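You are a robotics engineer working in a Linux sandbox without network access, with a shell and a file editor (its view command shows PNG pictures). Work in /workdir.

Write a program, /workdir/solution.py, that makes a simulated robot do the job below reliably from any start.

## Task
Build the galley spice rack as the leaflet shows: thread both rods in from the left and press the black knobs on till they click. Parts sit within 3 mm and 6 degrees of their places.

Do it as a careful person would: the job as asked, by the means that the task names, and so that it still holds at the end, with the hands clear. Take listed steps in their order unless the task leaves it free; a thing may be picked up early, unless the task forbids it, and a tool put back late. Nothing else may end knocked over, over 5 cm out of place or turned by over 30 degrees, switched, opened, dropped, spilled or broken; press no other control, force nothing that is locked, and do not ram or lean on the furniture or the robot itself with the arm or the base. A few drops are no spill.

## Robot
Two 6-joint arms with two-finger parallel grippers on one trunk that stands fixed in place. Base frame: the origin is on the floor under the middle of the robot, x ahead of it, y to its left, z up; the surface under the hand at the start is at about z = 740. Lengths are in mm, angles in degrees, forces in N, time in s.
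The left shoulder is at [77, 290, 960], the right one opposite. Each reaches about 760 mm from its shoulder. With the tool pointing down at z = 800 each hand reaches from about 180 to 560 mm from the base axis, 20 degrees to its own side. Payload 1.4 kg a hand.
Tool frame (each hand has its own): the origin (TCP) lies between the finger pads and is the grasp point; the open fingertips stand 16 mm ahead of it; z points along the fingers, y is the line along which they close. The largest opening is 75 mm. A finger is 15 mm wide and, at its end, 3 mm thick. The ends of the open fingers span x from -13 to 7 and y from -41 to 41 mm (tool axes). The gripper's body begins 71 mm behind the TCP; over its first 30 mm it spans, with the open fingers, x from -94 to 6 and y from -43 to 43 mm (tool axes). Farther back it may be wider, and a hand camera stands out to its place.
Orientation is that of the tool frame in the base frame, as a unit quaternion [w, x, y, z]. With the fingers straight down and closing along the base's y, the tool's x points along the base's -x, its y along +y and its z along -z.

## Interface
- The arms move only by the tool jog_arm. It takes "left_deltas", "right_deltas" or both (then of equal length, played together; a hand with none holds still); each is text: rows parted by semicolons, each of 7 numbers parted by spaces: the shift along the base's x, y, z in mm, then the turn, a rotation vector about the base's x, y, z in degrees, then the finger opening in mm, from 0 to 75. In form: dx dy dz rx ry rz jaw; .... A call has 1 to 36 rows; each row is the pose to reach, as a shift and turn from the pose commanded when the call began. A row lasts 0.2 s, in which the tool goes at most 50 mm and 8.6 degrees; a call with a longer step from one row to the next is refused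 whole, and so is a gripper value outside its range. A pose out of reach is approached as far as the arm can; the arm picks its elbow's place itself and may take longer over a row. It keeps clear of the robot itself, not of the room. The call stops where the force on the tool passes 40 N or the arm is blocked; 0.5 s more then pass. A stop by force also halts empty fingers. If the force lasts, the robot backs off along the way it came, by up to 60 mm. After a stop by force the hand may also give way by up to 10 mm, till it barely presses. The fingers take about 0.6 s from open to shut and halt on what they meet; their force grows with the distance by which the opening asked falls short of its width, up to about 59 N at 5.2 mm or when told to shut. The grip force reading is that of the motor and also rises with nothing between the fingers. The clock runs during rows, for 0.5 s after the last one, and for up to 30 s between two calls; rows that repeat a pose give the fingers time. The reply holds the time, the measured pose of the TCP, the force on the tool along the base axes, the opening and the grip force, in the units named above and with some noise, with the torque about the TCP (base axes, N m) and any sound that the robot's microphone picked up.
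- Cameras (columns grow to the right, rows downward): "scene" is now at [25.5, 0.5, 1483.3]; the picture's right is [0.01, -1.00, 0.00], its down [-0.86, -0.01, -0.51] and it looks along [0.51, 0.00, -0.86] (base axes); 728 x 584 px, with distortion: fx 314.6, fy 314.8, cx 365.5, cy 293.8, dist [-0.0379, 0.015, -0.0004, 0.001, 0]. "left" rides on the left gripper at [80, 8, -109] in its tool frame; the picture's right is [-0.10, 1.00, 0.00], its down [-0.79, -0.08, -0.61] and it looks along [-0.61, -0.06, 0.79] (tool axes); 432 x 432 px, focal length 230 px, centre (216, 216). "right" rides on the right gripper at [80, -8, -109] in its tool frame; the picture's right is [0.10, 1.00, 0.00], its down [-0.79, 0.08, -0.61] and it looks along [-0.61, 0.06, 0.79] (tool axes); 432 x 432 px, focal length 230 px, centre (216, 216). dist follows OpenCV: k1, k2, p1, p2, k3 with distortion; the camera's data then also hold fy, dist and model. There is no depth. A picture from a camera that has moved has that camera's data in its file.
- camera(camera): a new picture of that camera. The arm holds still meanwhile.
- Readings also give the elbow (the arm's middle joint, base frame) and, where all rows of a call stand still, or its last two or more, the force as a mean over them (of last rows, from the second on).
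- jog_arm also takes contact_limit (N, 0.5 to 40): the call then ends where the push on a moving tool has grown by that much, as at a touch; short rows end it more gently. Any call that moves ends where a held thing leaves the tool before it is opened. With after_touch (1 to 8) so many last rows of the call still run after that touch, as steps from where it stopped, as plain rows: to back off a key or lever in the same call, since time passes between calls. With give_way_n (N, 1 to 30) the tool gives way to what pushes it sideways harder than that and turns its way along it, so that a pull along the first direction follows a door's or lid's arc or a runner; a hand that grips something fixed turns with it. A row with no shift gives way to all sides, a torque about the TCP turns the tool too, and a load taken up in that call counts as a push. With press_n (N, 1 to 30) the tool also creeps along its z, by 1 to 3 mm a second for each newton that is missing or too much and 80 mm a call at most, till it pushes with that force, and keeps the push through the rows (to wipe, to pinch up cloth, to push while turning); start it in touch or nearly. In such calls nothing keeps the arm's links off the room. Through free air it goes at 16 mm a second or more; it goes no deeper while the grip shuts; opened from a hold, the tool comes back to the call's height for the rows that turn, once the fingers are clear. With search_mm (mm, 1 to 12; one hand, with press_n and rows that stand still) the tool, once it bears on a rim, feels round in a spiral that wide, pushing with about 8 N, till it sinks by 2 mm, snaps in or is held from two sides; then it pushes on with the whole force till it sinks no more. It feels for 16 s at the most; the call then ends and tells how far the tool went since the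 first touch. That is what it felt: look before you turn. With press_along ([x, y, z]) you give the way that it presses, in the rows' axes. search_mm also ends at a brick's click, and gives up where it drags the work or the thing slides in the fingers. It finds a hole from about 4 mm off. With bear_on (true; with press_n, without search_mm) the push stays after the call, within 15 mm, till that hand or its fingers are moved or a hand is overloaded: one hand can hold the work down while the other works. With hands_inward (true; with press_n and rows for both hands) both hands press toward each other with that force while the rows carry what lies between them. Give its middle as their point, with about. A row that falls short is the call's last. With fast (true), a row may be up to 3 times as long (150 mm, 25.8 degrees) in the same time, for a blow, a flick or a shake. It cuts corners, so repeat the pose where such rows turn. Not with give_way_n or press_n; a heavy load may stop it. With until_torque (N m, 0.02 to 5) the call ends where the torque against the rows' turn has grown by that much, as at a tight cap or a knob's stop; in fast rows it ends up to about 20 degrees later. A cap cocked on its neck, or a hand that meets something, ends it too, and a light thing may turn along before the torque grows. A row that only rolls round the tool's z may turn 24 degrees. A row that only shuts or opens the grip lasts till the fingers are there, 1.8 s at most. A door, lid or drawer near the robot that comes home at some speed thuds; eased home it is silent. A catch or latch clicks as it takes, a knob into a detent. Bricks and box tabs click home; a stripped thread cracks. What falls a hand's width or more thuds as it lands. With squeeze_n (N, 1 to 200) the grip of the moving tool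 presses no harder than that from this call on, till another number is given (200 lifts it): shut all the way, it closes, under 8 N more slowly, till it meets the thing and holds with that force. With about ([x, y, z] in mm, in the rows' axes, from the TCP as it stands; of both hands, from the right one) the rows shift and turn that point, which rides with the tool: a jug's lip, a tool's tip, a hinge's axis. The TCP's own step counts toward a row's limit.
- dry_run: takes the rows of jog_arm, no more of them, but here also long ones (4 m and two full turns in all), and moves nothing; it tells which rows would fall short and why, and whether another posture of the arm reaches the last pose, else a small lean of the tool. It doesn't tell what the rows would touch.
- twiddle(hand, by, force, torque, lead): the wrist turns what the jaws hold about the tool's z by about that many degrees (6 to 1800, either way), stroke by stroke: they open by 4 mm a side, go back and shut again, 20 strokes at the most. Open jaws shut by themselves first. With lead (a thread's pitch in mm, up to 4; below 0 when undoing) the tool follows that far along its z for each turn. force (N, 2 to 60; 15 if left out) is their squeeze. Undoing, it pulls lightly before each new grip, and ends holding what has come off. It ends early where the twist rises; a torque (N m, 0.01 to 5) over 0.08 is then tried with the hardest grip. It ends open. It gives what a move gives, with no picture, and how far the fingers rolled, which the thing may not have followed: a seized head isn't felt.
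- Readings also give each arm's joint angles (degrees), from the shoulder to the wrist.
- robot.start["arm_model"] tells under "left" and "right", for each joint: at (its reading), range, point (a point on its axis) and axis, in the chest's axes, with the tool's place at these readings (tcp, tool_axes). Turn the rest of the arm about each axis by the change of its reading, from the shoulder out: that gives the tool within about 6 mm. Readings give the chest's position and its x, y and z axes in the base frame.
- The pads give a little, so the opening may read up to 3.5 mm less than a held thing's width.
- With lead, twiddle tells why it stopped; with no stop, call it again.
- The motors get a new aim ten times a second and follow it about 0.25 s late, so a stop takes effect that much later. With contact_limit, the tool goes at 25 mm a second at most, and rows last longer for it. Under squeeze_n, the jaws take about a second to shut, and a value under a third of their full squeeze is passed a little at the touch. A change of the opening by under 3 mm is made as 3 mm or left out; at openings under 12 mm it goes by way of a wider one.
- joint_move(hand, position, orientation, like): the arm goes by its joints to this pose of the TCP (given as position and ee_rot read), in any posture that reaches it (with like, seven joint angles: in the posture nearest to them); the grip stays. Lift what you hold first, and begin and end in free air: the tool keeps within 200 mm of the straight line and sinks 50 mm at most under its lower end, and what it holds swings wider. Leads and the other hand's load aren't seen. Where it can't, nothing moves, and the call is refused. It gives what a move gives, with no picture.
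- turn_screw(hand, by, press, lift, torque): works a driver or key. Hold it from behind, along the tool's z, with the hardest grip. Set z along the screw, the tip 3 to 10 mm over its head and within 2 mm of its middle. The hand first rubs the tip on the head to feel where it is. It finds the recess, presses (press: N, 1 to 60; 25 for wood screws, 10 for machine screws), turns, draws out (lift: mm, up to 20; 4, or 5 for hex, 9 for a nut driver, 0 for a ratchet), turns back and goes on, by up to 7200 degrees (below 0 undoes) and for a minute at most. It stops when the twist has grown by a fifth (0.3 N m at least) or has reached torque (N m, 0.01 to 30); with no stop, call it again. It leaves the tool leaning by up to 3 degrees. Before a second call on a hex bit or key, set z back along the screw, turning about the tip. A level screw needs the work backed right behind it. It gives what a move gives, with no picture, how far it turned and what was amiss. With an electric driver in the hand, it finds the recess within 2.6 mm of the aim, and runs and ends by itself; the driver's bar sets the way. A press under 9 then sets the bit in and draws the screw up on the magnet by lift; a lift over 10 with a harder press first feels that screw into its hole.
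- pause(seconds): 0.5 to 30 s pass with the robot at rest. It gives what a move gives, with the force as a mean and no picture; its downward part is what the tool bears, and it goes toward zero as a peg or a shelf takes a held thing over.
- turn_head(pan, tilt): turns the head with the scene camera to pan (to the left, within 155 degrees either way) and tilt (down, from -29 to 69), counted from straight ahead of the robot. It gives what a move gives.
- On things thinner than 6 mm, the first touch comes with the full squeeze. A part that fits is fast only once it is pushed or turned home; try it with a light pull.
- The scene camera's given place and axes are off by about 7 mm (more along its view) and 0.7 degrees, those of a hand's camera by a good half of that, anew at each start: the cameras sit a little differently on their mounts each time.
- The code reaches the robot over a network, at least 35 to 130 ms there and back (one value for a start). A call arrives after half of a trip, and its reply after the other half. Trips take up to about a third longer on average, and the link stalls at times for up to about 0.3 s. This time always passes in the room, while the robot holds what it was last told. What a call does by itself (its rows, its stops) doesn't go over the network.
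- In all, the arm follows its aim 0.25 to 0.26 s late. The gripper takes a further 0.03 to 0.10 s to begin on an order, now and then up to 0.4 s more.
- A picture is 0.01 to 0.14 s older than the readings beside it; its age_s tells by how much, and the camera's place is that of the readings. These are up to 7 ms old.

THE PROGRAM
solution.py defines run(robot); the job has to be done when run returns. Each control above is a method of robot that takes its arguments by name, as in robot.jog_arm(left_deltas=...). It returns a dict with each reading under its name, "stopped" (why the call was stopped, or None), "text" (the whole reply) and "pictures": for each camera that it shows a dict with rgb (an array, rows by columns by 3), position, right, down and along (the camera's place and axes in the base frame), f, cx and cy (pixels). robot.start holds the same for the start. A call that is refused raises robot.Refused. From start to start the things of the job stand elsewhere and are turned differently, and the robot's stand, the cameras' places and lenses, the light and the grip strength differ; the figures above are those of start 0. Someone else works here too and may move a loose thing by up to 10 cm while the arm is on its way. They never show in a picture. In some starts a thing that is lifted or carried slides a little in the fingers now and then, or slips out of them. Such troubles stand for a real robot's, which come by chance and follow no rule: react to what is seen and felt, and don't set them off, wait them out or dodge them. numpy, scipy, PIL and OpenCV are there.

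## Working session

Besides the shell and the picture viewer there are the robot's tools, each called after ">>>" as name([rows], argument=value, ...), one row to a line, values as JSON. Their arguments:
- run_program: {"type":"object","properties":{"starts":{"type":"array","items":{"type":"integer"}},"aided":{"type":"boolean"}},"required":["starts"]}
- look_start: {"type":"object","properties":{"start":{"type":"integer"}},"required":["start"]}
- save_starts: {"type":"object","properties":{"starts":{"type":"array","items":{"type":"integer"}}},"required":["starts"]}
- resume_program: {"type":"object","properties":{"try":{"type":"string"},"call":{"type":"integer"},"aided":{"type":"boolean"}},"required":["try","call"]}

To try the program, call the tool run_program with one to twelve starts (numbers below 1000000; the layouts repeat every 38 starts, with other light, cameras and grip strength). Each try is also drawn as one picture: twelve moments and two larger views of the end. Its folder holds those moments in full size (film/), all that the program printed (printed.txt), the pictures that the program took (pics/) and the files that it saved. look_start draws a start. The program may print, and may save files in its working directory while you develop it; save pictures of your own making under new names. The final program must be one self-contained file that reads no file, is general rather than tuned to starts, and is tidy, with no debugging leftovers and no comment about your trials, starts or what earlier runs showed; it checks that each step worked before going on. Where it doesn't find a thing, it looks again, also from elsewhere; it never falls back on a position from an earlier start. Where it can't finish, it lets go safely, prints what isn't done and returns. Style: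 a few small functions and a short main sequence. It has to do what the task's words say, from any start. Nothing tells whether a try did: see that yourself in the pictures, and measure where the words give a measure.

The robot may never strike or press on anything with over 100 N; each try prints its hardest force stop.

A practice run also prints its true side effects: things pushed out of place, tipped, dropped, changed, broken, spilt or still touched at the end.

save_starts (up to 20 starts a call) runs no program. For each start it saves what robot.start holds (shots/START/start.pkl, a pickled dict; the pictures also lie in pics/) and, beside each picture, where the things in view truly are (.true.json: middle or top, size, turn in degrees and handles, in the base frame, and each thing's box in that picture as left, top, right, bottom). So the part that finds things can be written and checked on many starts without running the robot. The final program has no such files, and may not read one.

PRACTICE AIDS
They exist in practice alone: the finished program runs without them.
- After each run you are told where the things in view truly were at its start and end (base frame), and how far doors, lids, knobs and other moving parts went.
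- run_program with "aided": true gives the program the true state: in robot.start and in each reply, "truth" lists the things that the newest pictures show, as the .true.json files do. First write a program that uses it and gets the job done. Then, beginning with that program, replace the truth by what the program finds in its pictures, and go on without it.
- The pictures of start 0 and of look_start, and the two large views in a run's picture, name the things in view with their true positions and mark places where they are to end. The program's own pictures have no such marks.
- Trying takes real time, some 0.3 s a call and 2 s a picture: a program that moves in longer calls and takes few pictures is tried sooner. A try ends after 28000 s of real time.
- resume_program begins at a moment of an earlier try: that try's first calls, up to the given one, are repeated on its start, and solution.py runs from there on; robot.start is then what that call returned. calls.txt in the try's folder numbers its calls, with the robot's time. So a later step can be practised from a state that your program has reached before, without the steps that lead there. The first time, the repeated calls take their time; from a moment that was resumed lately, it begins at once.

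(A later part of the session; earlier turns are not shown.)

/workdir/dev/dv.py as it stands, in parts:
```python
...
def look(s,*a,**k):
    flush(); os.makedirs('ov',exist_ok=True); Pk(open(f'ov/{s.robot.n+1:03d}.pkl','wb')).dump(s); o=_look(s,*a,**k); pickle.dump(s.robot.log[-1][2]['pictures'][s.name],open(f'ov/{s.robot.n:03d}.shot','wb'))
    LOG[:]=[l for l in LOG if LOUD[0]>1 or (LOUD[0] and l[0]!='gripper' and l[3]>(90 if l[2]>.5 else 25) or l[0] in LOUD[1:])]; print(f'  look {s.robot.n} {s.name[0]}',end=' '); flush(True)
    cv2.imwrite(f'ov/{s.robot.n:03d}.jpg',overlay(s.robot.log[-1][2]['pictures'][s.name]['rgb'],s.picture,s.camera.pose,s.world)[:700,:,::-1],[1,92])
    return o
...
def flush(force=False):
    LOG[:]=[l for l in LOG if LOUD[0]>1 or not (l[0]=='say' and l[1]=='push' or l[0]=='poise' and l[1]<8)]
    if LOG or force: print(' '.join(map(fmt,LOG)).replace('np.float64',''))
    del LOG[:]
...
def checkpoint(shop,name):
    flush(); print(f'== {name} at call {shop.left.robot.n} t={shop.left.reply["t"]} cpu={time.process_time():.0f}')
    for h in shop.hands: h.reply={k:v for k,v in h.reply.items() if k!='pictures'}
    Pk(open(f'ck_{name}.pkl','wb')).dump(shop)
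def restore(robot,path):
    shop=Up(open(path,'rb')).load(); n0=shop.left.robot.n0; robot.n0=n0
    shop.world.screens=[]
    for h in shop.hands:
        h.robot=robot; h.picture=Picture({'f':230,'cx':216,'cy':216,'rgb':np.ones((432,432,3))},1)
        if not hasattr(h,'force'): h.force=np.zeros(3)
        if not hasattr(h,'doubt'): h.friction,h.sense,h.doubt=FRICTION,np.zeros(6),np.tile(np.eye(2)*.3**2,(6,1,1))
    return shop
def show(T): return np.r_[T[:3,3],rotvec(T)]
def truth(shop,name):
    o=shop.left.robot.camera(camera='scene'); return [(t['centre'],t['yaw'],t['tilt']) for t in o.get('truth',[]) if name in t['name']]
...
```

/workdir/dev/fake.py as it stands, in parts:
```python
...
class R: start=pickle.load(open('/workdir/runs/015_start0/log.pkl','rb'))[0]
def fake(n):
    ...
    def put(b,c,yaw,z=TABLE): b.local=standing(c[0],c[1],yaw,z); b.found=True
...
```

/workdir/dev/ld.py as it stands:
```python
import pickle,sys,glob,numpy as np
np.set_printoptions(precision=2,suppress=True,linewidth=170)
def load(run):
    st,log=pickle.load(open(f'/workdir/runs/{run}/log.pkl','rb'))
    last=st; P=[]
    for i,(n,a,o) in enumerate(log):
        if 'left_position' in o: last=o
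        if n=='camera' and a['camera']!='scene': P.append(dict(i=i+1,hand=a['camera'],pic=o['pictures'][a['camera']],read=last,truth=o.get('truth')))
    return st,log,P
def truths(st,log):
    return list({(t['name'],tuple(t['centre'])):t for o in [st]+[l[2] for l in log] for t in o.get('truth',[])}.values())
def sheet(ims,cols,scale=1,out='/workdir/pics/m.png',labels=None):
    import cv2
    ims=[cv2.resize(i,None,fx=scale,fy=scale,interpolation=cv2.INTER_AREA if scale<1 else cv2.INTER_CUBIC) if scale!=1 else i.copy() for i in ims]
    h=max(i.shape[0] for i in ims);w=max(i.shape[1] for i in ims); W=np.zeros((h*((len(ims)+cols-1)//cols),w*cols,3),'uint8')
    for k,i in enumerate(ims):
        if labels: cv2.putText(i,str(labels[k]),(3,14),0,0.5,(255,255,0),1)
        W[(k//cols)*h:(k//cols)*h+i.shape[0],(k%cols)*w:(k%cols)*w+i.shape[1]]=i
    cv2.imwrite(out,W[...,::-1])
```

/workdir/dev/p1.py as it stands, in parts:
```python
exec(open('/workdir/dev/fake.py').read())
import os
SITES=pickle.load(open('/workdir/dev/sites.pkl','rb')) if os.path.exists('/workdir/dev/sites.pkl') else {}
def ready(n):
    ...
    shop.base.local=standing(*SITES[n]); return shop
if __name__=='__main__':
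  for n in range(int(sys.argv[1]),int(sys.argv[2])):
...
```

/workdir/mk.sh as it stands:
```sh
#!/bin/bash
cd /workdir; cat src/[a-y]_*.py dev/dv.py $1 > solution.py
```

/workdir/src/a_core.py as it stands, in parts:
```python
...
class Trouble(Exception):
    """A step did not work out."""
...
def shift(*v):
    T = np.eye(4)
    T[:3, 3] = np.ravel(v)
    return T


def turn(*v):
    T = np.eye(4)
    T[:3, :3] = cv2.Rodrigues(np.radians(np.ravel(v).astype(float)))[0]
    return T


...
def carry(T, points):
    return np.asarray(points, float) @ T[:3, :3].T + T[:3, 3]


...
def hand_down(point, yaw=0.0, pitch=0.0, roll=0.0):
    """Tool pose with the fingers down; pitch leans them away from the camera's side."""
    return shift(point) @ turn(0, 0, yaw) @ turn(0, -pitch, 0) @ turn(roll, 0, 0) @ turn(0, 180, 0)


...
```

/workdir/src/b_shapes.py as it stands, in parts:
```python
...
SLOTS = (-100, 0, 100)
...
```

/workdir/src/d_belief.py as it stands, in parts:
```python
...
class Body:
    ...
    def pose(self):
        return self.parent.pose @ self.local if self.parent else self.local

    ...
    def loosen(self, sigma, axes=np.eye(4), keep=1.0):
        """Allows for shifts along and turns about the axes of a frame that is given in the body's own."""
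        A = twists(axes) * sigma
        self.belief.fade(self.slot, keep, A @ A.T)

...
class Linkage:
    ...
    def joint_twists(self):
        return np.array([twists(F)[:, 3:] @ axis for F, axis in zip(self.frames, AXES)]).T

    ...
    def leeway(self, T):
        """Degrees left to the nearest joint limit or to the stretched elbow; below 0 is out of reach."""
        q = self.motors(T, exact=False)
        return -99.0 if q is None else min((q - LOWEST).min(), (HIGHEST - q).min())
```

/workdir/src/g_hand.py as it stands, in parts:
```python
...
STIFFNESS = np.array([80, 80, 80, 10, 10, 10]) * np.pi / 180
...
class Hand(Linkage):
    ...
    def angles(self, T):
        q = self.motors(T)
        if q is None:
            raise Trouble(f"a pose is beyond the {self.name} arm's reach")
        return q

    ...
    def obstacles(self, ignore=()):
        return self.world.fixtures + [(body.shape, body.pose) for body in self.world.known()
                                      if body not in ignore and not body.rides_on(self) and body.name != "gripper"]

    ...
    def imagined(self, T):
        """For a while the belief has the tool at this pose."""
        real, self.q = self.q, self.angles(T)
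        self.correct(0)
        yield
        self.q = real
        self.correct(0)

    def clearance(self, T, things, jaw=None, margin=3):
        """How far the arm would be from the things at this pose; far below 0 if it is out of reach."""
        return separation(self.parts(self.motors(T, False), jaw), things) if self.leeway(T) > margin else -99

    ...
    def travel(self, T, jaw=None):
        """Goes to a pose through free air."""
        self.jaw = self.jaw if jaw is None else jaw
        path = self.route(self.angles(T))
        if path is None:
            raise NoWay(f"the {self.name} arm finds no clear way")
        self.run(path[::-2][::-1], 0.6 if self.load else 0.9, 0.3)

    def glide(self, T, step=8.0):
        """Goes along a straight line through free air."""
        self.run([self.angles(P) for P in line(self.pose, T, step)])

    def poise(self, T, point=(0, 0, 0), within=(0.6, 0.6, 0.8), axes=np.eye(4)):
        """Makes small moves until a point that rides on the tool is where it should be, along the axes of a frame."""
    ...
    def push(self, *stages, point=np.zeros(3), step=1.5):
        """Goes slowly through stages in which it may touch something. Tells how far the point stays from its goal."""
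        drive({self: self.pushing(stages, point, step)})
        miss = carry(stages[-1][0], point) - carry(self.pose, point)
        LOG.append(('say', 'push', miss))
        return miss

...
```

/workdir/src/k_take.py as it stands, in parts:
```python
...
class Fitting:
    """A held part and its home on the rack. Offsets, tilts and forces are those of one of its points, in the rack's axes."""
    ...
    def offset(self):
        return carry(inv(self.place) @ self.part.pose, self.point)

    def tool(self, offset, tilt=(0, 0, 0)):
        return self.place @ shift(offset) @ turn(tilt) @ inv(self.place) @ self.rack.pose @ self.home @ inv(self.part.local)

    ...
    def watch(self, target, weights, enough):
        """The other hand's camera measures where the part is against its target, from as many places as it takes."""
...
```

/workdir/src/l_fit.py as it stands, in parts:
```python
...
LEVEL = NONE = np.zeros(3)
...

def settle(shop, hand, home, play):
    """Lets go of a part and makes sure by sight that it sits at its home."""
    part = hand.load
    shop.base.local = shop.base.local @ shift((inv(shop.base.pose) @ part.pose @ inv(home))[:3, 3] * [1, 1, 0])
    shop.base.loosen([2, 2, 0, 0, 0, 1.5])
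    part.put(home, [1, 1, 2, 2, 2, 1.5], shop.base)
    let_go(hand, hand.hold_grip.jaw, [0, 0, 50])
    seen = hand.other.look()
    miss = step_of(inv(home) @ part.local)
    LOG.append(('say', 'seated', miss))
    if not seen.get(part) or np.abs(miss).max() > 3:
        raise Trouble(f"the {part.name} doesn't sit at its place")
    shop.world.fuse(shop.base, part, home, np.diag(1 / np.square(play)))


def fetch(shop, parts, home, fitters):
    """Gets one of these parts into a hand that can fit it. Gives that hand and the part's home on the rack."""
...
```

```bash
cd /workdir; cat src/e_match.py src/f_world.py; cat dev/lk.py dev/tr.py dev/fake.py dev/ov.py
```

```text
# ---------------------------------------------------------------- matching shapes to a picture

OUTLINE_BIAS = {"wood": -0.19, "black": -0.3, "steel": 0.0}
RANDOM = np.random.default_rng(0)


class View:
    """The edge points of a rigid group of shapes as a camera should see them, and how they move with it."""

    def __init__(self, picture, camera, T, group, others):
        self.picture, self.camera, self.T, self.stuff = picture, camera, T, group[0][0].stuff
        placed = [(shape, T @ local, -0.3) for shape, local in group]
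        parts = [Edges(picture, camera, shape, pose, placed + others) for shape, pose, _ in placed
                 if shape.stuff == self.stuff]
        self.points, self.normal, self.weight, self.outline, self.bare = (
            np.concatenate([getattr(part, key) for part in parts])
            for key in ("points", "normal", "weight", "outline", "bare"))
        self.uv = picture.project(camera, self.points)
        self.motion = image_motion(picture, camera, self.points) @ twists(T)
        self.across = np.einsum("ni,nij->nj", self.normal, self.motion)
        self.amount = self.weight.sum()

    def blur(self, spread):
        """By how many pixels each point may be off its edge."""
        return np.sqrt(np.einsum("ni,ij,nj->n", self.across, spread, self.across).clip(0))

    def sample(self, n):
        return np.searchsorted(self.weight.cumsum(), (np.arange(n) + 0.5) / n * self.amount)

    def rough_step(self, spread, start):
        """Tries many poses round the start, ever nearer together, and gives the step to the best."""
        k = self.sample(160)
        size, precision = np.percentile(self.blur(spread)[k], 80), np.linalg.pinv(spread, 1e-10)
        mean, scatter = -start, spread * 1.5
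        for sigma, n in [stage for stage in ((5, 3000), (3, 1200), (2, 500)) if stage[0] < size + 1] + [(1.2, 400)]:
            steps = RANDOM.multivariate_normal(mean, scatter, n, check_valid="ignore")
            uv = self.uv[k] + np.moveaxis(self.motion[k] @ steps.T, 2, 0)
            score = self.picture.merit(self.stuff, sigma, uv, self.normal[k], self.bare[k]).mean(1)
            score -= 0.006 * np.einsum("ni,ij,nj->n", steps + start, precision, steps + start)
            best = steps[np.argsort(-score)[:15]]
            mean, scatter = best[:4].mean(0), np.cov(best.T) * 0.7 + scatter * 0.02
        return mean

    def fine_step(self, spread, start, reaches):
        """Least squares on the nearest edges: the step, its information and the share of edges found."""
        step = np.zeros(6)
        for reach in reaches:
            uv = self.uv + self.motion @ step + self.normal * (self.outline * OUTLINE_BIAS[self.stuff])[:, None]
            miss, worth = self.picture.find_edges(self.stuff, uv, self.normal, self.outline, self.bare, reach)
            weight = self.weight * worth / (1 + (2 * miss / reach) ** 2)
            information = self.across.T @ (self.across * weight[:, None]) * 2
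            pull = self.across.T @ (weight * miss) * 2 + information @ (start + step)
            step = np.linalg.solve(np.eye(6) + spread @ information, spread @ pull) - start
        found = worth * np.exp(-0.5 * (miss / 0.7) ** 2)
        return step, information, np.average(found, weights=self.weight * np.where(self.outline, 1, 0.4))


def match(picture, camera, T, group, others, spread):
    """Fits a group near pose T. Gives pose, information, quality and amount of edges; None if not in view."""
    pose = T
    for stage in range(3):
        view, start = View(picture, camera, pose, group, others), step_of(inv(T) @ pose)
        if view.amount < 6:
            return None
        if stage == 0:
            blur = np.percentile(view.blur(spread)[view.sample(50)], 80)
        if blur > (0.8, 5, np.inf)[stage]:
            step = view.rough_step(spread if stage == 0 else spread * 0.1, start * 0)
        else:
            step, information, quality = view.fine_step(spread, start, (2, 1.5, 1.2) if blur > 0.8 else (1.2, 1, 1))
        pose = pose @ nudge(step)
    return pose, information, quality, view.amount


def floored(information, sigma):
    """The information that is left when errors of this size lie on top of what was measured."""
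    return np.linalg.solve(np.eye(6) + information * np.square(sigma), information)


# ---------------------------------------------------------------- the things on the bench

GOOD_MATCH = {"wood": 0.45, "black": 0.45, "steel": 0.3}
FLOOR = np.array([0.15, 0.15, 0.15, 0.1, 0.1, 0.1])
NUDGED = np.array([6, 6, 0, 0, 0, 3])
ON_BENCH = np.array([40, 40, 0.1, 0.05, 0.05, 25])


def level_axes(pose, point):
    """The room's axes at a point of a body, in the body's frame."""
    return inv(pose) @ shift(carry(pose, point))


class World(Belief):
    def __init__(self):
        super().__init__()
        self.bodies, self.fixtures, self.screens = [], [], []

    def add(self, name, shape, local=np.eye(4), sigma=np.zeros(6), parent=None):
        self.bodies.append(Body(self, name, shape, local, sigma, parent))
        return self.bodies[-1]

    def known(self):
        return [body for body in self.bodies if body.located]

    def family(self, lead):
        return [body for body in self.bodies if body.rides_on(lead)]

    def scene(self, group):
        """The group's shapes relative to its first body, and all the other shapes as they stand."""
        return ([(body.shape, inv(group[0].pose) @ body.pose) for body in group],
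                [(body.shape, body.pose, 1.5 if body.name == "gripper" else -0.3)
                 for body in self.known() if body not in group] + [(*placed, 0) for placed in self.screens])

    def find_near(self, picture, camera, group, widening=0):
        """Matches a group round the place where it is expected."""
        lead = group[0]
        return match(picture, camera.pose, lead.pose, *self.scene(group), self.spread(camera, lead) * 2 + widening)

    def check(self, picture, camera, group, floor):
        """Takes in a group's match. True if it is there, False if not, None if it can't be seen."""
        lead, fit = group[0], self.find_near(picture, camera, group)
        if fit is None:
            return None
        pose, information, quality, amount = fit
        LOG.append((lead.name, len(group), quality, amount, step_of(inv(lead.pose) @ pose)))
        if quality < GOOD_MATCH[lead.shape.stuff]:
            return False
        self.fuse(camera, lead, inv(camera.pose) @ pose, floored(information, floor))
        return True

    def notice_nudge(self, picture, camera, group):
        """Allows for a small shift on the bench if the group matches clearly better that way."""
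        lead, still = group[0], self.find_near(picture, camera, group)
        if still and still[3] > 25 and still[2] < 0.72:
            axes = level_axes(lead.pose, lead.shape.middle)
            A = twists(axes) * NUDGED
            nudged = self.find_near(picture, camera, group, A @ A.T)
            if nudged and nudged[2] > max(still[2] + 0.08, 0.55):
                LOG.append(('say', 'nudged', 0, 999, lead.name, still[2], nudged[2], step_of(inv(lead.pose) @ nudged[0])))
                lead.loosen(NUDGED, axes)
                self.fuse(camera, lead, inv(camera.pose) @ nudged[0], floored(nudged[1], FLOOR * 8))

    def observe(self, picture, camera, bodies):
        """Brings the belief up to date with a picture, beginning with what shows best."""
        views = {body: View(picture, camera.pose, body.pose, *self.scene([body])) for body in bodies}
        shown = sorted((body for body in bodies if views[body].amount > 6), key=lambda body: -views[body].amount)
        for body in shown:
            group = [body] + [b for b in self.family(body) if b is not body]
            if body.parent is None:
                self.notice_nudge(picture, camera, group)
            if len(group) > 1 and np.median(views[body].blur(self.spread(camera, body))) > 1.5:
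                self.check(picture, camera, group, FLOOR * 8)
        return {body: self.check(picture, camera, [body], FLOOR) for body in shown}

    def guesses(self, picture, camera, group, rest, yaws, area):
        """Scored poses for a group that rests like this, at the spots where the picture shows its stuff."""
        shapes, others = self.scene(group)
        stuff, eye, middle = shapes[0][0].stuff, camera[:3, 3], carry(rest, shapes[0][0].middle)
        uv = np.argwhere(blurred(picture.stuff[stuff], 2.5)[::2, ::2] > 0.3)[:, ::-1] * 2.0
        rays = picture.rays(camera, uv)
        rays = rays[rays[:, 2] < -0.3]
        spots = np.unique(np.round((eye + rays * (middle[2] - eye[2]) / rays[:, 2:])[:, :2] / 5), axis=0) * 5
        spots = np.c_[spots, np.full(len(spots), middle[2])][area(spots)]
        spots = spots[~obstructed(eye, spots, others)]
        cells = np.round(spots / 110)
        for cell, yaw in itertools.product(np.unique(cells, axis=0), yaws):
            near = spots[(cells == cell).all(1)]
            pose = shift(near.mean(0)) @ turn(0, 0, yaw) @ shift(-middle) @ rest
            view = View(picture, camera, pose, shapes, [])
            if view.amount > 6:
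                k = view.sample(100)
                uv = picture.project(camera, view.points[k] + (near - near.mean(0))[:, None])
                score = picture.merit(stuff, 2.5, uv, view.normal[k], view.bare[k]).mean(1)
                yield score.max(), shift(near[score.argmax()] - near.mean(0)) @ pose

    def shows(self, picture, camera, points):
        """Whether most of the points are in the picture and not behind a gripper."""
        uv = picture.project(camera.pose, points)
        grippers = [(body.shape, body.pose, 0) for body in self.bodies if body.name == "gripper"]
        return np.mean(((uv > 0) & (uv < picture.size)).all(1) & ~obstructed(camera.pose[:3, 3], points, grippers)) > 0.7

    def search(self, picture, camera, lead, rests, yaws, area):
        """Looks for a body (with what rides on it) all over an area of the bench."""
        group = [lead] + [body for body in self.family(lead) if body is not lead]
        guesses = [g for rest in rests for g in self.guesses(picture, camera.pose, group, rest, yaws, area)]
        fits = []
        for _, pose in sorted(guesses, key=lambda g: -g[0])[:8]:
            if not self.shows(picture, camera, carry(pose, lead.shape.corners)):
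                continue
            lead.put(pose, ON_BENCH, axes=level_axes(pose, lead.shape.middle))
            sight = unit(lead.middle - camera.pose[:3, 3])
            rough = block_diag((np.eye(3) - np.outer(sight, sight)) / 4 ** 2, np.diag([0, 0, 1 / 7 ** 2]))
            A = np.linalg.inv(twists(level_axes(pose, lead.shape.middle)))
            spread = np.linalg.inv(np.linalg.inv(self.spread(camera, lead)) + A.T @ rough @ A)
            fit = match(picture, camera.pose, pose, *self.scene(group), spread)
            if fit:
                fits.append((fit[2] * fit[3] / (fit[3] + 10), pose, fit))
        LOG.append(('search', lead.name, [(round(f[0], 2), round(f[2][2], 2), round(f[2][3])) for f in fits]))
        _, pose, fit = max(fits, key=lambda f: f[0], default=(0, None, None))
        lead.found = fit is not None and fit[2] > GOOD_MATCH[lead.shape.stuff] + 0.1
        if lead.found:
            lead.put(pose, ON_BENCH, axes=level_axes(pose, lead.shape.middle))
            self.fuse(camera, lead, inv(camera.pose) @ fit[0], floored(fit[1], FLOOR * 8))
        return lead.found
LOG = []
# offline access to saved looks: h,pic=saved(run,idx)
import sys,pickle,glob,time
exec(''.join(open(f).read() for f in sorted(glob.glob('/workdir/src/[a-y]_*.py')))+open('/workdir/dev/dv.py').read())
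def saved(run,i):
    d=glob.glob(f'/workdir/runs/{run}*')[-1] if '/' not in run else run
    h=Up(open(f'{d}/ov/{i:03d}.pkl','rb')).load(); h.shot=pickle.load(open(f'{d}/ov/{i:03d}.shot','rb'))
    h.picture=Picture(h.shot,h.tint); h.world.screens=h.other.parts(h.other.q)[1:4]; return h
def looks(run): return sorted(int(f[-8:-5]) for f in glob.glob(f'/workdir/runs/{run}*/ov/*.shot'))
def body(h,name,k=0): return [b for b in h.world.bodies if b.name==name][k]
def zoom(h,b,T=None,s=4,half=110):
    T=b.pose if T is None else T; v=View(h.picture,h.camera.pose,T,*h.world.scene([b])); c=np.clip(np.median(v.uv,0).astype(int),half,432-half)-half
    im=cv2.resize(h.shot['rgb'][c[1]:c[1]+2*half,c[0]:c[0]+2*half],None,fx=s,fy=s,interpolation=cv2.INTER_CUBIC)
    uv=v.uv+v.normal*(v.outline*OUTLINE_BIAS[v.stuff])[:,None]
    miss,worth=h.picture.find_edges(v.stuff,uv,v.normal,v.outline,v.bare,1); f=worth*np.exp(-.5*(miss/.7)**2)
    for p,g,w in zip((v.uv-c+.5)*s-.5,f,worth): cv2.circle(im,(int(p[0]*8),int(p[1]*8)),9,(0,255,0) if g>.6 else (0,128,255) if w<.5 else (255,0,0),-1,cv2.LINE_AA,3)
    return im
def sheet(ims): cv2.imwrite('/workdir/pics/m.png',np.hstack(ims)[...,::-1])
# trace: python3 dev/tr.py RUN hand from to  -> cmd-q per call
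import sys,glob,pickle
exec(open('/workdir/src/a_core.py').read()); np.set_printoptions(precision=1,suppress=True,linewidth=190)
run=sorted(glob.glob(f'/workdir/runs/{sys.argv[1]}*'))[-1]; n=sys.argv[2]; a,b=map(int,sys.argv[3:5]); s=SIDES[n]
st,log=pickle.load(open(run+'/log.pkl','rb')); n0=int(open(run+'/n0').read())
for i,(c,k,r) in enumerate(log):
    if a<=i+1+n0<=b and c!='camera':
        w,*v=r[n+'_ee_rot']; T=shift(r[n+'_position']); T[:3,:3]=Rotation.from_quat([*v,w]).as_matrix()
        d=k.get(n+'_deltas','').split(';')
        print(i+1+n0,r['t'],len(d),'q',joints_for(s,T),'p',T[:3,3],'F',r[n+'_wrist_force'],'w',r[n+'_gripper_width'],r[n+'_grip_force'],r['stopped'] or '',[l for l in r['text'].split('\n') if not l.startswith(('left','right','t:','chest','head'))])
# offline: a shop with the true layout and a perfect dummy robot
import sys,pickle,glob,time
src=''.join(open(f).read() for f in sorted(glob.glob('/workdir/src/[a-y]_*.py')))
exec(src); np.set_printoptions(precision=1,suppress=True,linewidth=170)
def show(T): return np.r_[T[:3,3],rotvec(T)]
LAY=pickle.load(open('/workdir/dev/layouts.pkl','rb'))
class R: start=pickle.load(open('/workdir/runs/015_start0/log.pkl','rb'))[0]
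def fake(n):
    shop=Workshop(R); ts=LAY[n]; g=lambda k:[t for t in ts if k in t['name']]
    def put(b,c,yaw,z=TABLE): b.local=standing(c[0],c[1],yaw,z); b.found=True
    put(shop.base,g('base')[0]['centre'],g('base')[0]['yaw'])
    for h,k,off in zip(shop.holders,('rack upright','rack back','rod'),(7,0,0)):
        yaw=g(k)[0]['yaw']; c=np.mean([t['centre'] for t in g(k)],0)-turn(0,0,yaw)[:3,1]*off; put(h,c,yaw)
    for b,t in zip(shop.knobs,g('end knob')): put(b,t['centre'],t['yaw'],TABLE+9.5)
    for h in shop.hands: h.turn_to(h.angles(hand_down([240,370*h.side,1010]))); h.wish=h.q
    far=max(carry(b.pose,b.shape.corners)[:,0].max() for b in shop.things())
    shop.world.fixtures=[BENCH,leaflets(far+10),*ROBOT]
    return shop
import sys,glob; sys.path.insert(0,'/workdir/dev')
from ld import *
import cv2
run=sorted(glob.glob(f'/workdir/runs/{sys.argv[1]}*'))[-1]; sc=float(sys.argv[2]); I=sys.argv[3:]
ims=[]
for i in I:
    raw=i.endswith('r'); n=int(i.rstrip('r'))
    if raw:
        st,log=pickle.load(open(run+'/log.pkl','rb')); n0=int(open(run+'/n0').read()) if glob.glob(run+'/n0') else 0
        ims.append(cv2.resize(list(log[n-1-n0][2]['pictures'].values())[0]['rgb'],None,fx=2,fy=2,interpolation=cv2.INTER_CUBIC)[:620])
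    else: ims.append(cv2.imread(f'{run}/ov/{n:03d}.jpg')[:620,:,::-1])
sheet(ims,2 if sc>.7 else 3,sc,labels=I)
```

View /workdir/start0/pics/000_scene.png

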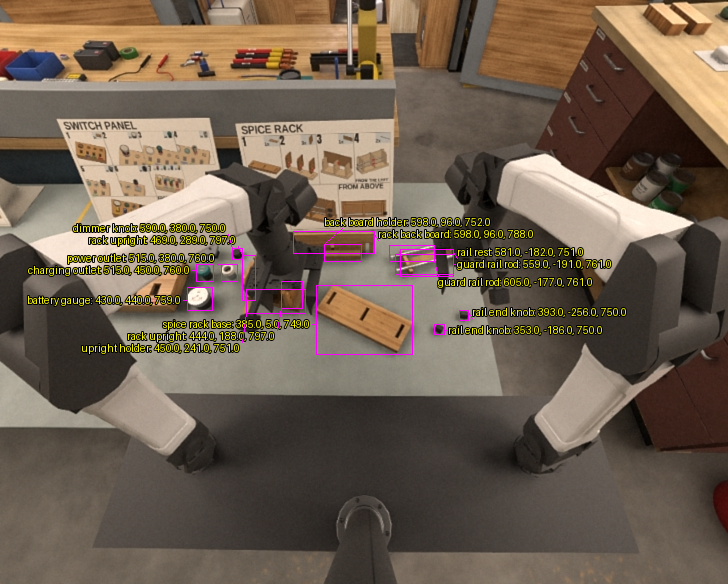

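```bash
cd /workdir; cat runs/038_start0/printed.txt | cut -c1-900; tail -30 runs/038_start0/calls.txt | cut -c1-150
```

```text
[take back board left 22.17 [-40.   0.  74.   0. 135.   0.]]
  look 191 l back boar:0.74/151/1.1
  look 193 l back boar:0.67/141/1.0 board hol:0.63/96/1.3
[doubt 7.55]
  look 200 r [nudged 0 999 board holder 0.36 0.91 [-3.58  6.86  0.92  0.11  0.02  7.24]] back boar:0.95/175/3.1 base:0.71/126/1.8 board hol:0.90/112/0.9 upright:0.85/96/0.7
[([305.0, 3.0, 888.0], -91.0, 0)] [([277.0, 3.0, 749.0], -90.0, 0)]
[doubt 0.77] [at [-2.5 -4.3 66.3] [-0.7  0.5  0.2]] [at [-1.8 -3.6 46. ] [-0.9  0.4 -0. ]] [at [ 0.5 -1.6 39.3] [-0.  -0.1 -0.1]] [at [ 8.2  1.7 39.4] [ 0.4 -2.7 -0.4]]
[([306.0, -4.0, 841.0], -91.0, 1)] [([279.0, -4.0, 749.0], -91.0, 0)]
[at [ 8.4  0.3 99.5] [-0.  -0.5 -0.3]] [doubt 7.5]
  look 214 r base*:0.77/357/6.7 base:0.76/118/1.7 upright:0.77/111/0.7 back boar:0.76/108/3.5
[([308.0, -5.0, 890.0], -91.0, 0)] [([279.0, -4.0, 749.0], -91.0, 0)]
[doubt 0.79] [at [-2.7 -4.4 66.2] [-0.9  0.8  0.2]] [at [-2.5 -4.8 46. ] [-0.9  0.5  0.1]] [at [-1.1 -3.8 38.8] [-0.7  0.2  0. ]] [at [ 7.7  1.4 39.4] [ 0.3 -2.4 -0.5]]
[([308.0, -11.0, 841.0], -91.0, 0)] [([284.0, -9.0, 749.0], -91.0, 0)]
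200 551.7 s camera
201 553.8 s jog_arm
202 555.4 s jog_arm
203 556.9 s jog_arm
204 557.0 s camera
205 557.0 s camera
206 560.0 s jog_arm
207 563.0 s jog_arm
208 565.3 s jog_arm
209 568.3 s jog_arm
210 568.3 s camera
211 568.4 s camera
212 574.0 s jog_arm
213 579.4 s jog_arm
214 579.4 s camera
215 581.9 s jog_arm
216 583.4 s jog_arm
217 585.0 s jog_arm
218 586.5 s jog_arm
219 588.1 s jog_arm
220 589.6 s jog_arm
221 591.2 s jog_arm
222 591.3 s camera
223 591.3 s camera
224 594.3 s jog_arm
225 597.3 s jog_arm
226 599.6 s jog_arm
227 602.6 s jog_arm
228 602.6 s camera
229 602.7 s camera
```

```bash
cd /workdir; python3 - <<'E'
import re
s=open('src/l_fit.py').read()
s=s.replace('''def settle(''','''def fit_board(shop, hand, home):
    """Lowers the board's notches over the uprights, then its upper half into their slots."""
    fit = Fitting(hand, shop.base, home, [0, 0, 30])
    hand.travel(fit.tool([0, 0, 100]))
    for attempt in range(6):
        fit.watch(shop.base, [0.5, 1, 0.2, 0, 1, 3], 0.8)
        if fit.offset[2] > 85:
            fit.poise([0, 0, 89], within=(0.8, 1.2, 1.5))
            fit.push(([0, 0, 76], LEVEL, NONE), step=2.5)
        if fit.offset[2] < 81:
            hand.glide(fit.tool([0, 0, 52]), 4)
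            for aside in (0, 1.2, -1.2):
                fit.poise([0, aside, 47], within=(1.2, 0.5, 1.5))
                if fit.push(([0, aside, 32], LEVEL, NONE))[2] < 36:
                    if fit.push((fit.offset * [1, 1, 0], LEVEL, NONE), step=2.5)[2] > 1.5:
                        fit.push(*[(fit.offset * [1, 1, 0], [twist, twist, 0], [0, 0, -4]) for twist in (1, -1, 0)])
                    if fit.offset[2] < 2.5:
                        return
                fit.push((fit.offset * [1, 1, 0] + [0, 0, 48], LEVEL, NONE), step=2.5)
        fit.push((fit.offset * [1, 1, 0] + [0, 0, 100], LEVEL, NONE), step=3)
        shop.base.loosen([3, 3, 0, 0, 0, 1.5])
    raise Trouble("the back board doesn't go into its slots")


def settle(''')
open('src/l_fit.py','w').write(s)
E
cat > dev/e8.py <<'E'
def main(robot):
    shop=restore(robot,'/workdir/runs/036_start0/ck_uprights.pkl'); L,R=shop.hands
    hand,home=fetch(shop,[shop.board],shift(0,28,18),shop.hands)
    fit_board(shop,hand,home); flush(); print(truth(shop,'rack back'),truth(shop,'base'))
    settle(shop,hand,home,[.4,.3,.2,.5,.2,.2]); checkpoint(shop,'board')
E
./mk.sh dev/e8.py
```

```text
(no output)
```

>>> resume_program(try="036_start0", call=188, aided=true)

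```text
start 0: the program ran to its end; ended at 594 s after 36 calls; force stops 0; side effects: none; picture: runs/039_start0/film.png
truly, at the start (base frame, mm): spice rack base middle [385.0, 5.0, 749.0], turned 62.0 degrees; rack upright middle [469.0, 289.0, 797.0], turned -104.0 degrees; rack upright middle [457.0, 239.0, 797.0], turned -104.0 degrees; rack upright middle [444.0, 188.0, 797.0], turned -104.0 degrees; rack back board middle [598.0, 96.0, 788.0], turned -89.0 degrees; guard rail rod middle [559.0, -191.0, 761.0], turned -72.0 degrees; guard rail rod middle [605.0, -177.0, 761.0], turned -72.0 degrees; rail end knob middle [353.0, -186.0, 750.0], turned 58.0 degrees; rail end knob middle [393.0, -256.0, 750.0], turned 80.0 degrees; upright holder middle [450.0, 241.0, 751.0], turned -104.0 degrees; rail rest middle [581.0, -182.0, 751.0], turned -72.0 degrees; back board holder middle [598.0, 96.0, 752.0], turned -89.0 degrees; power outlet middle [515.0, 380.0, 760.0], turned -90.0 degrees; battery gauge middle [430.0, 440.0, 759.0], turned -90.0 degrees; charging outlet middle [515.0, 450.0, 760.0], turned -90.0 degrees; dimmer knob middle [590.0, 380.0, 750.0], turned -90.0 degrees
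truly, at the end (base frame, mm): spice rack base middle [277.0, 3.0, 749.0], turned -90.0 degrees; rack upright middle [279.0, 102.0, 792.0], turned -91.0 degrees; rack upright middle [278.0, 2.0, 792.0], turned -91.0 degrees; rack upright middle [277.0, -98.0, 793.0], turned -91.0 degrees; rack back board middle [305.0, 1.0, 801.0], turned -91.0 degrees; guard rail rod middle [559.0, -191.0, 761.0], turned -72.0 degrees; guard rail rod middle [605.0, -177.0, 761.0], turned -72.0 degrees; rail end knob middle [353.0, -186.0, 750.0], turned 58.0 degrees; rail end knob middle [393.0, -256.0, 750.0], turned 80.0 degrees; upright holder middle [449.0, 241.0, 751.0], turned -105.0 degrees; back board holder middle [607.0, 98.0, 752.0], turned -82.0 degrees; rail rest middle [581.0, -182.0, 751.0], turned -72.0 degrees; power outlet middle [515.0, 380.0, 760.0], turned -90.0 degrees; battery gauge middle [430.0, 440.0, 759.0], turned -90.0 degrees
[take back board left 22.17 [-40.   0.  74.   0. 135.   0.]]
  look 191 l back boar:0.73/151/1.1
  look 193 l back boar:0.68/142/1.1 board hol:0.67/94/1.3
[doubt 7.25]
  look 205 r [nudged 0 999 board holder 0.29 0.87 [-2.96  7.07  0.57  0.08  0.01  7.07]] back boar:0.81/173/2.4 upright:0.76/118/1.0 base:0.75/106/0.5
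[doubt 0.88]
  look 207 r base:0.72/137/1.5 back boar:0.80/135/0.5 upright:0.82/107/0.1 upright:0.87/105/0.1 rod rest:0.42/26/0.1
[doubt 0.49] [at [-0.6 -1.3 74.6] [ 0. -0.  0.]] [at [ 1.   1.2 32.5] [-0.2  0.2 -0.1]] [at [0.7 1.1 0.4] [-0.5  0.3 -0. ]]
[([305.0, 1.0, 801.0], -91.0, 0)] [([277.0, 3.0, 749.0], -90.0, 0)]
  look 224 r base*:0.79/517/0.7 base:0.73/131/0.5 back boar:0.86/123/0.8 upright:0.83/92/0.6 rod rest:0.41/26/0.1
[seated [ 0.46  0.46  0.04 -0.25 -0.12 -0.01]]
== board at call 224 t=593.5 cpu=8
```

```bash
cd /workdir
cat > dev/e9.py <<'E'
def main(robot):
    shop=restore(robot,'/workdir/runs/039_start0/ck_board.pkl'); L,R=shop.hands
    hand,home=fetch(shop,shop.rods,shift(4,-28,46),[L])
    fit=Fitting(hand,shop.base,home,[113.5,0,0]); hand.travel(fit.tool([-240,0,0]))
    LOUD.append('rod')
    fit.watch(shop.base,[.1,1,1,0,2,2],.7); flush(); print(truth(shop,'guard'),truth(shop,'base'),show(hand.load.pose),show(shop.base.pose))
    fit.poise([-227,0,0],within=(1.5,.7,.7)); checkpoint(shop,'rod1')
    for x in (-214,-200,-160,-127):
        o=fit.push(([x,0,0],LEVEL,NONE),step=2.5)
        if o[0]<x-5: break
    flush(); print(truth(shop,'guard'),truth(shop,'base'))
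    R.look()
E
./mk.sh dev/e9.py
```

```text
(no output)
```

>>> resume_program(try="039_start0", call=224, aided=true)

```text
start 0: the program ran to its end; ended at 678 s after 36 calls; force stops 0; side effects: sr rail1 is still touched; picture: runs/040_start0/film.png
truly, at the start (base frame, mm): spice rack base middle [385.0, 5.0, 749.0], turned 62.0 degrees; rack upright middle [469.0, 289.0, 797.0], turned -104.0 degrees; rack upright middle [457.0, 239.0, 797.0], turned -104.0 degrees; rack upright middle [444.0, 188.0, 797.0], turned -104.0 degrees; rack back board middle [598.0, 96.0, 788.0], turned -89.0 degrees; guard rail rod middle [559.0, -191.0, 761.0], turned -72.0 degrees; guard rail rod middle [605.0, -177.0, 761.0], turned -72.0 degrees; rail end knob middle [353.0, -186.0, 750.0], turned 58.0 degrees; rail end knob middle [393.0, -256.0, 750.0], turned 80.0 degrees; upright holder middle [450.0, 241.0, 751.0], turned -104.0 degrees; rail rest middle [581.0, -182.0, 751.0], turned -72.0 degrees; back board holder middle [598.0, 96.0, 752.0], turned -89.0 degrees; power outlet middle [515.0, 380.0, 760.0], turned -90.0 degrees; battery gauge middle [430.0, 440.0, 759.0], turned -90.0 degrees; charging outlet middle [515.0, 450.0, 760.0], turned -90.0 degrees; dimmer knob middle [590.0, 380.0, 750.0], turned -90.0 degrees
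truly, at the end (base frame, mm): spice rack base middle [277.0, 3.0, 749.0], turned -90.0 degrees; rack upright middle [279.0, 102.0, 793.0], turned -90.0 degrees; rack upright middle [277.0, 2.0, 792.0], turned -91.0 degrees; rack upright middle [277.0, -98.0, 792.0], turned -91.0 degrees; rack back board middle [306.0, 2.0, 801.0], turned -91.0 degrees; guard rail rod middle [251.0, 128.0, 787.0], turned 179.0 degrees; guard rail rod middle [604.0, -177.0, 761.0], turned 18.0 degrees; rail end knob middle [353.0, -186.0, 750.0], turned 58.0 degrees; rail end knob middle [393.0, -256.0, 750.0], turned 80.0 degrees; upright holder middle [449.0, 241.0, 751.0], turned -105.0 degrees; battery gauge middle [430.0, 440.0, 759.0], turned -90.0 degrees; power outlet middle [515.0, 380.0, 760.0], turned -90.0 degrees; charging outlet middle [515.0, 450.0, 760.0], turned -90.0 degrees; back board holder middle [607.0, 98.0, 752.0], turned -82.0 degrees; dimmer knob middle [590.0, 380.0, 750.0], turned -90.0 degrees; rail rest middle [580.0, -183.0, 751.0], turned -72.0 degrees
[take rod left 19.54 [-94.5   -2.17   3.75  10.45 145.55  39.  ]]
  look 227 l rod:0.45/54/0.1
  look 229 l [nudged 0 999 rod rest 0.44 0.58 [-2.19  1.92 -0.44 -0.04 -0.01 -0.09]] rod:0.49/61/1.5
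[doubt 27.33]
  look 240 r base:0.55/124/0.8 upright h:0.80/96/0.5 back boar:0.83/94/0.4 rod:0.41/69/1.8
[doubt 4.54]
  look 242 r back boar:0.90/124/0.8 upright:0.80/115/0.1 upright h:0.90/106/0.9 rod:0.73/24/0.9
[doubt 2.02]
  look 244 r upright:0.92/107/1.4 base:0.62/111/0.4 rod:0.44/109/0.3 back boar:0.78/97/0.5
[doubt 1.55]
  look 246 r back boar:0.79/171/0.3 base:0.61/126/0.7 upright:0.88/103/0.3 upright:0.82/91/0.2 rod:0.75/82/1.2
[([249.0, 239.0, 774.0], 178.0, 91), ([604.0, -177.0, 761.0], 18.0, 90)] [([277.0, 3.0, 749.0], -90.0, 0)] [251.45 238.18 773.14 -46.93  48.58 -81.18] [278.18  -0.01 740.02  -0.01   0.01 -90.94]
== rod1 at call 253 t=663.8 cpu=9
[at [-215.    -0.6    1.8] [-0.1  0.1 -0.1]] [at [-201.5   -0.4    1. ] [0.  0.1 0. ]] [at [-161.1   -0.9   -0.1] [-0.   0.2  0.3]] [at [-128.6    0.2   -0.4] [-0.1  0.3  0.4]]
[([251.0, 128.0, 787.0], 179.0, 91), ([604.0, -177.0, 761.0], 18.0, 90)] [([277.0, 3.0, 749.0], -90.0, 0)]
  look 260 r back boar:0.79/172/0.2 base:0.57/124/0.3 upright:0.88/101/0.0 rod:0.64/91/1.0
```

```bash
cd /workdir; python3 dev/ov.py 040 0.8 229r 240r 244r 246r; cp pics/m.png pics/m1.png; python3 dev/ov.py 040 0.8 229 240 244 260
```

```text
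(no output)
```

View /workdir/pics/m1.png

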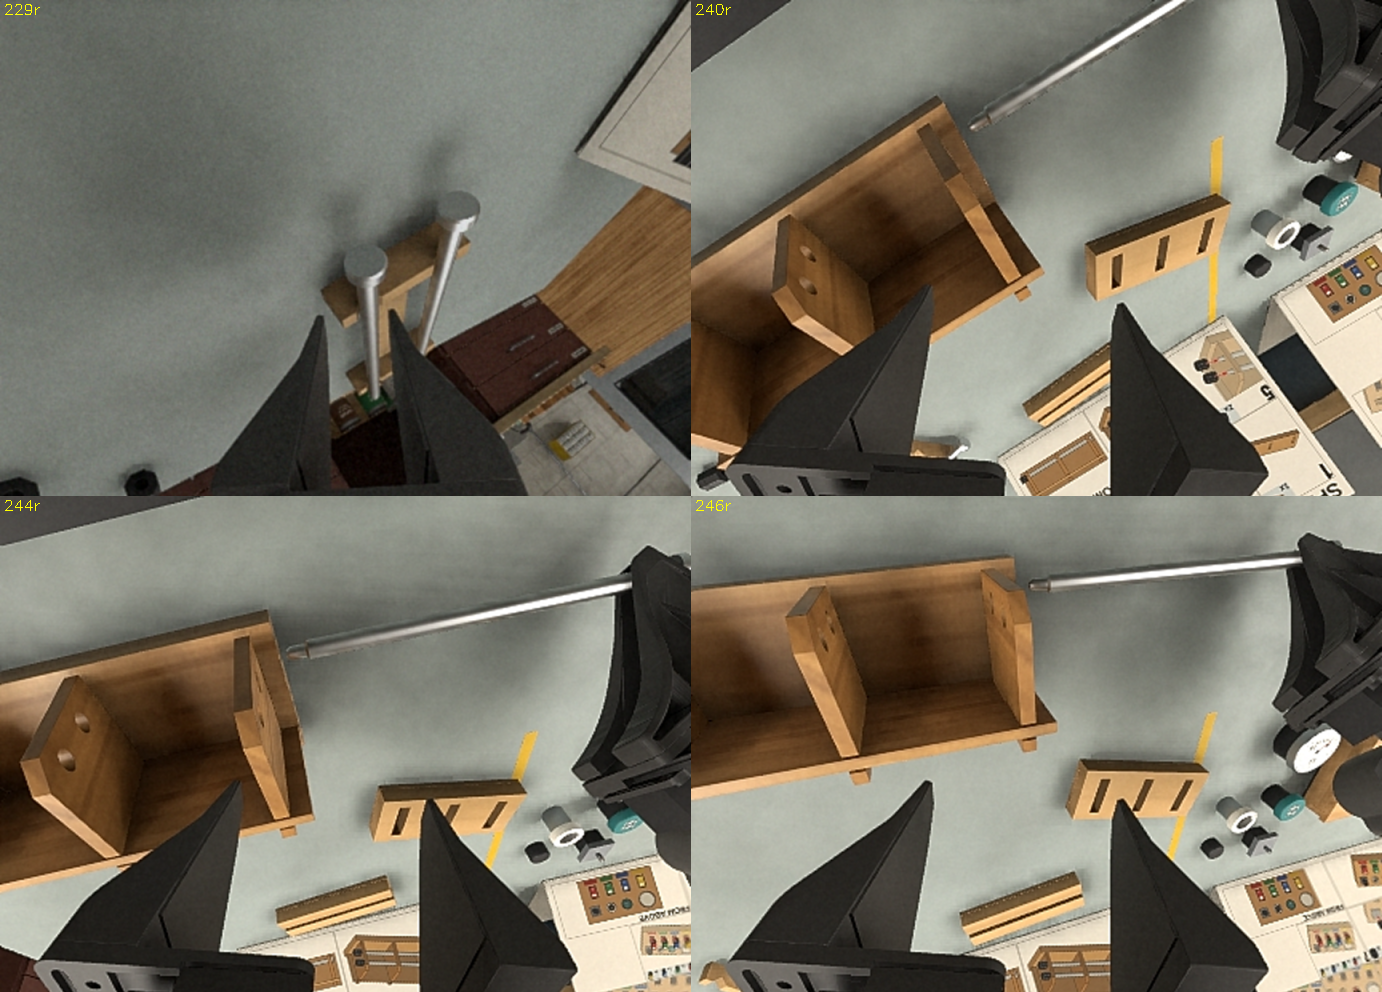

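```bash
cd /workdir; cat > dev/p4.py <<'E'
# stiff pushing poses for both hands at the stored sites
exec(open('/workdir/dev/fake.py').read())
SITES=pickle.load(open('/workdir/dev/sites.pkl','rb'))
print({k:show(v)[[0,1,5]] if v.shape==(4,4) else v for k,v in list(SITES.items())[:3]})
def ready(n):
    shop=fake(n); shop.base.local=SITES[n]
    for u,x in zip(shop.uprights,SLOTS): u.put(shift(x,0,18),np.zeros(6),shop.base)
    shop.board.put(shift(0,28,18),np.zeros(6),shop.base)
    return shop
def softness(hand,T,point,way):
    with hand.imagined(T):
        j=hand.joint_twists()
    lever=(j[:3].T+np.cross(j[3:].T,point)*np.pi/180)@way*180/np.pi/1000
    return (lever**2/(STIFFNESS*180/np.pi)).sum()*1000, lever
if __name__=='__main__':
  for n in (0,2,5,9,12,17,21,30):
    shop=ready(n); print(n,show(shop.base.pose)[[0,1,5]])
    for hand,x,yaw0 in ((shop.left,-112,0),(shop.right,132,180)):
        things=hand.obstacles(); out=[]
        p=carry(shop.base.pose,[x,-28,46])
        for yaw,pitch,spin in itertools.product(range(-30,31,10),range(40,91,10),range(-180,180,30)):
            T=shop.base.pose@hand_down([x,-28,46],yaw0+yaw,pitch)@turn(0,0,spin)@shift(0,0,-16)
            if hand.leeway(T)>6:
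                s,l=softness(hand,T,p,shop.base.pose[:3,0]); out.append((s,yaw,pitch,spin,T,l))
        for s,yaw,pitch,spin,T,l in sorted(out,key=lambda o:o[0]):
            c=hand.clearance(T@shift(0,0,-15),things,0)
            if c>8: print('  ',hand.name,round(s,2),yaw,pitch,spin,(l*1000).round(),hand.angles(T).round(),round(c)); break
E
python3 dev/p4.py
```

```text
{0: array([280.,   0., -90.]), 1: array([280.,   0., -90.]), 2: array([280.,   0., 270.])}Traceback (most recent call last):
  File "/workdir/dev/p4.py", line 17, in <module>
    shop=ready(n); print(n,show(shop.base.pose)[[0,1,5]])
                           ~~~~^^^^^^^^^^^^^^^^
  File "<string>", line 5, in show
IndexError: too many indices for array: array is 1-dimensional, but 2 were indexed
```

```bash
cd /workdir; sed -i 's/^print({k:show.*$//; s/shop.base.local=SITES\[n\]/shop.base.local=standing(*SITES[n])/' dev/p4.py; python3 dev/p4.py; python3 -c "
import pickle; S=pickle.load(open('dev/sites.pkl','rb')); print(sorted(set((int(v[0]),int(v[1]),int((v[2]+180)%360-180)) for v in S.values())))"
```

```text
0 [280.   0. -90.]
   left 0.52 0 80 -90 [-192.   -6.  -13.   -4.  -22.   -8.] [ -2.  46.  55. -23. -80. -12.] 15
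   right 0.53 -10 80 90 [-192.  -14.  -28.   -8.  -22.   -8.] [ -5.  50.  66. -54.  79.  29.] 12
2 [280.   0. -90.]
   left 0.52 0 80 -90 [-192.   -6.  -13.   -4.  -22.   -8.] [ -2.  46.  55. -23. -80. -12.] 15
   right 0.53 -10 80 90 [-192.  -14.  -28.   -8.  -22.   -8.] [ -5.  50.  66. -54.  79.  29.] 12
5 [280.   0. -90.]
   left 0.52 0 80 -90 [-192.   -6.  -13.   -4.  -22.   -8.] [ -2.  46.  55. -23. -80. -12.] 15
   right 0.57 20 80 -90 [-192.  -13.  -23.   -5.  -31.    7.] [ -4.  59.  37.  61.  64. 111.] 9
9 [280. -20. -90.]
   left 0.51 0 80 -90 [-192.  -21.  -41.  -11.   -1.   -8.] [ -7.  50.  60. -54. -78. -35.] 15
   right 0.6 20 80 -90 [-192.  -29.  -51.   -9.  -29.    7.] [-10.  60.  36.  65.  59. 107.] 15
12 [280.   0. -90.]
   left 0.52 0 80 -90 [-192.   -6.  -13.   -4.  -22.   -8.] [ -2.  46.  55. -23. -80. -12.] 15
   right 0.53 -10 80 90 [-192.  -14.  -28.   -8.  -22.   -8.] [ -5.  50.  66. -54.  79.  29.] 12
17 [280.   0. -90.]
   left 0.52 0 80 -90 [-192.   -6.  -13.   -4.  -22.   -8.] [ -2.  46.  55. -23. -80. -12.] 15
   right 0.53 -10 80 90 [-192.  -14.  -28.   -8.  -22.   -8.] [ -5.  50.  66. -54.  79.  29.] 12
21 [280.   0. -90.]
   left 0.52 0 80 -90 [-192.   -6.  -13.   -4.  -22.   -8.] [ -2.  46.  55. -23. -80. -12.] 15
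   right 0.53 -10 80 90 [-192.  -14.  -28.   -8.  -22.   -8.] [ -5.  50.  66. -54.  79.  29.] 12
30 [280.   0. -90.]
   left 0.52 0 80 -90 [-192.   -6.  -13.   -4.  -22.   -8.] [ -2.  46.  55. -23. -80. -12.] 15
   right 0.57 20 80 -90 [-192.  -13.  -23.   -5.  -31.    7.] [ -4.  59.  37.  61.  64. 111.] 12
[(260, -100, -82), (270, 0, -90), (280, -100, -90), (280, -20, -90), (280, 0, -90), (290, -60, -90), (290, -20, -90)]
```

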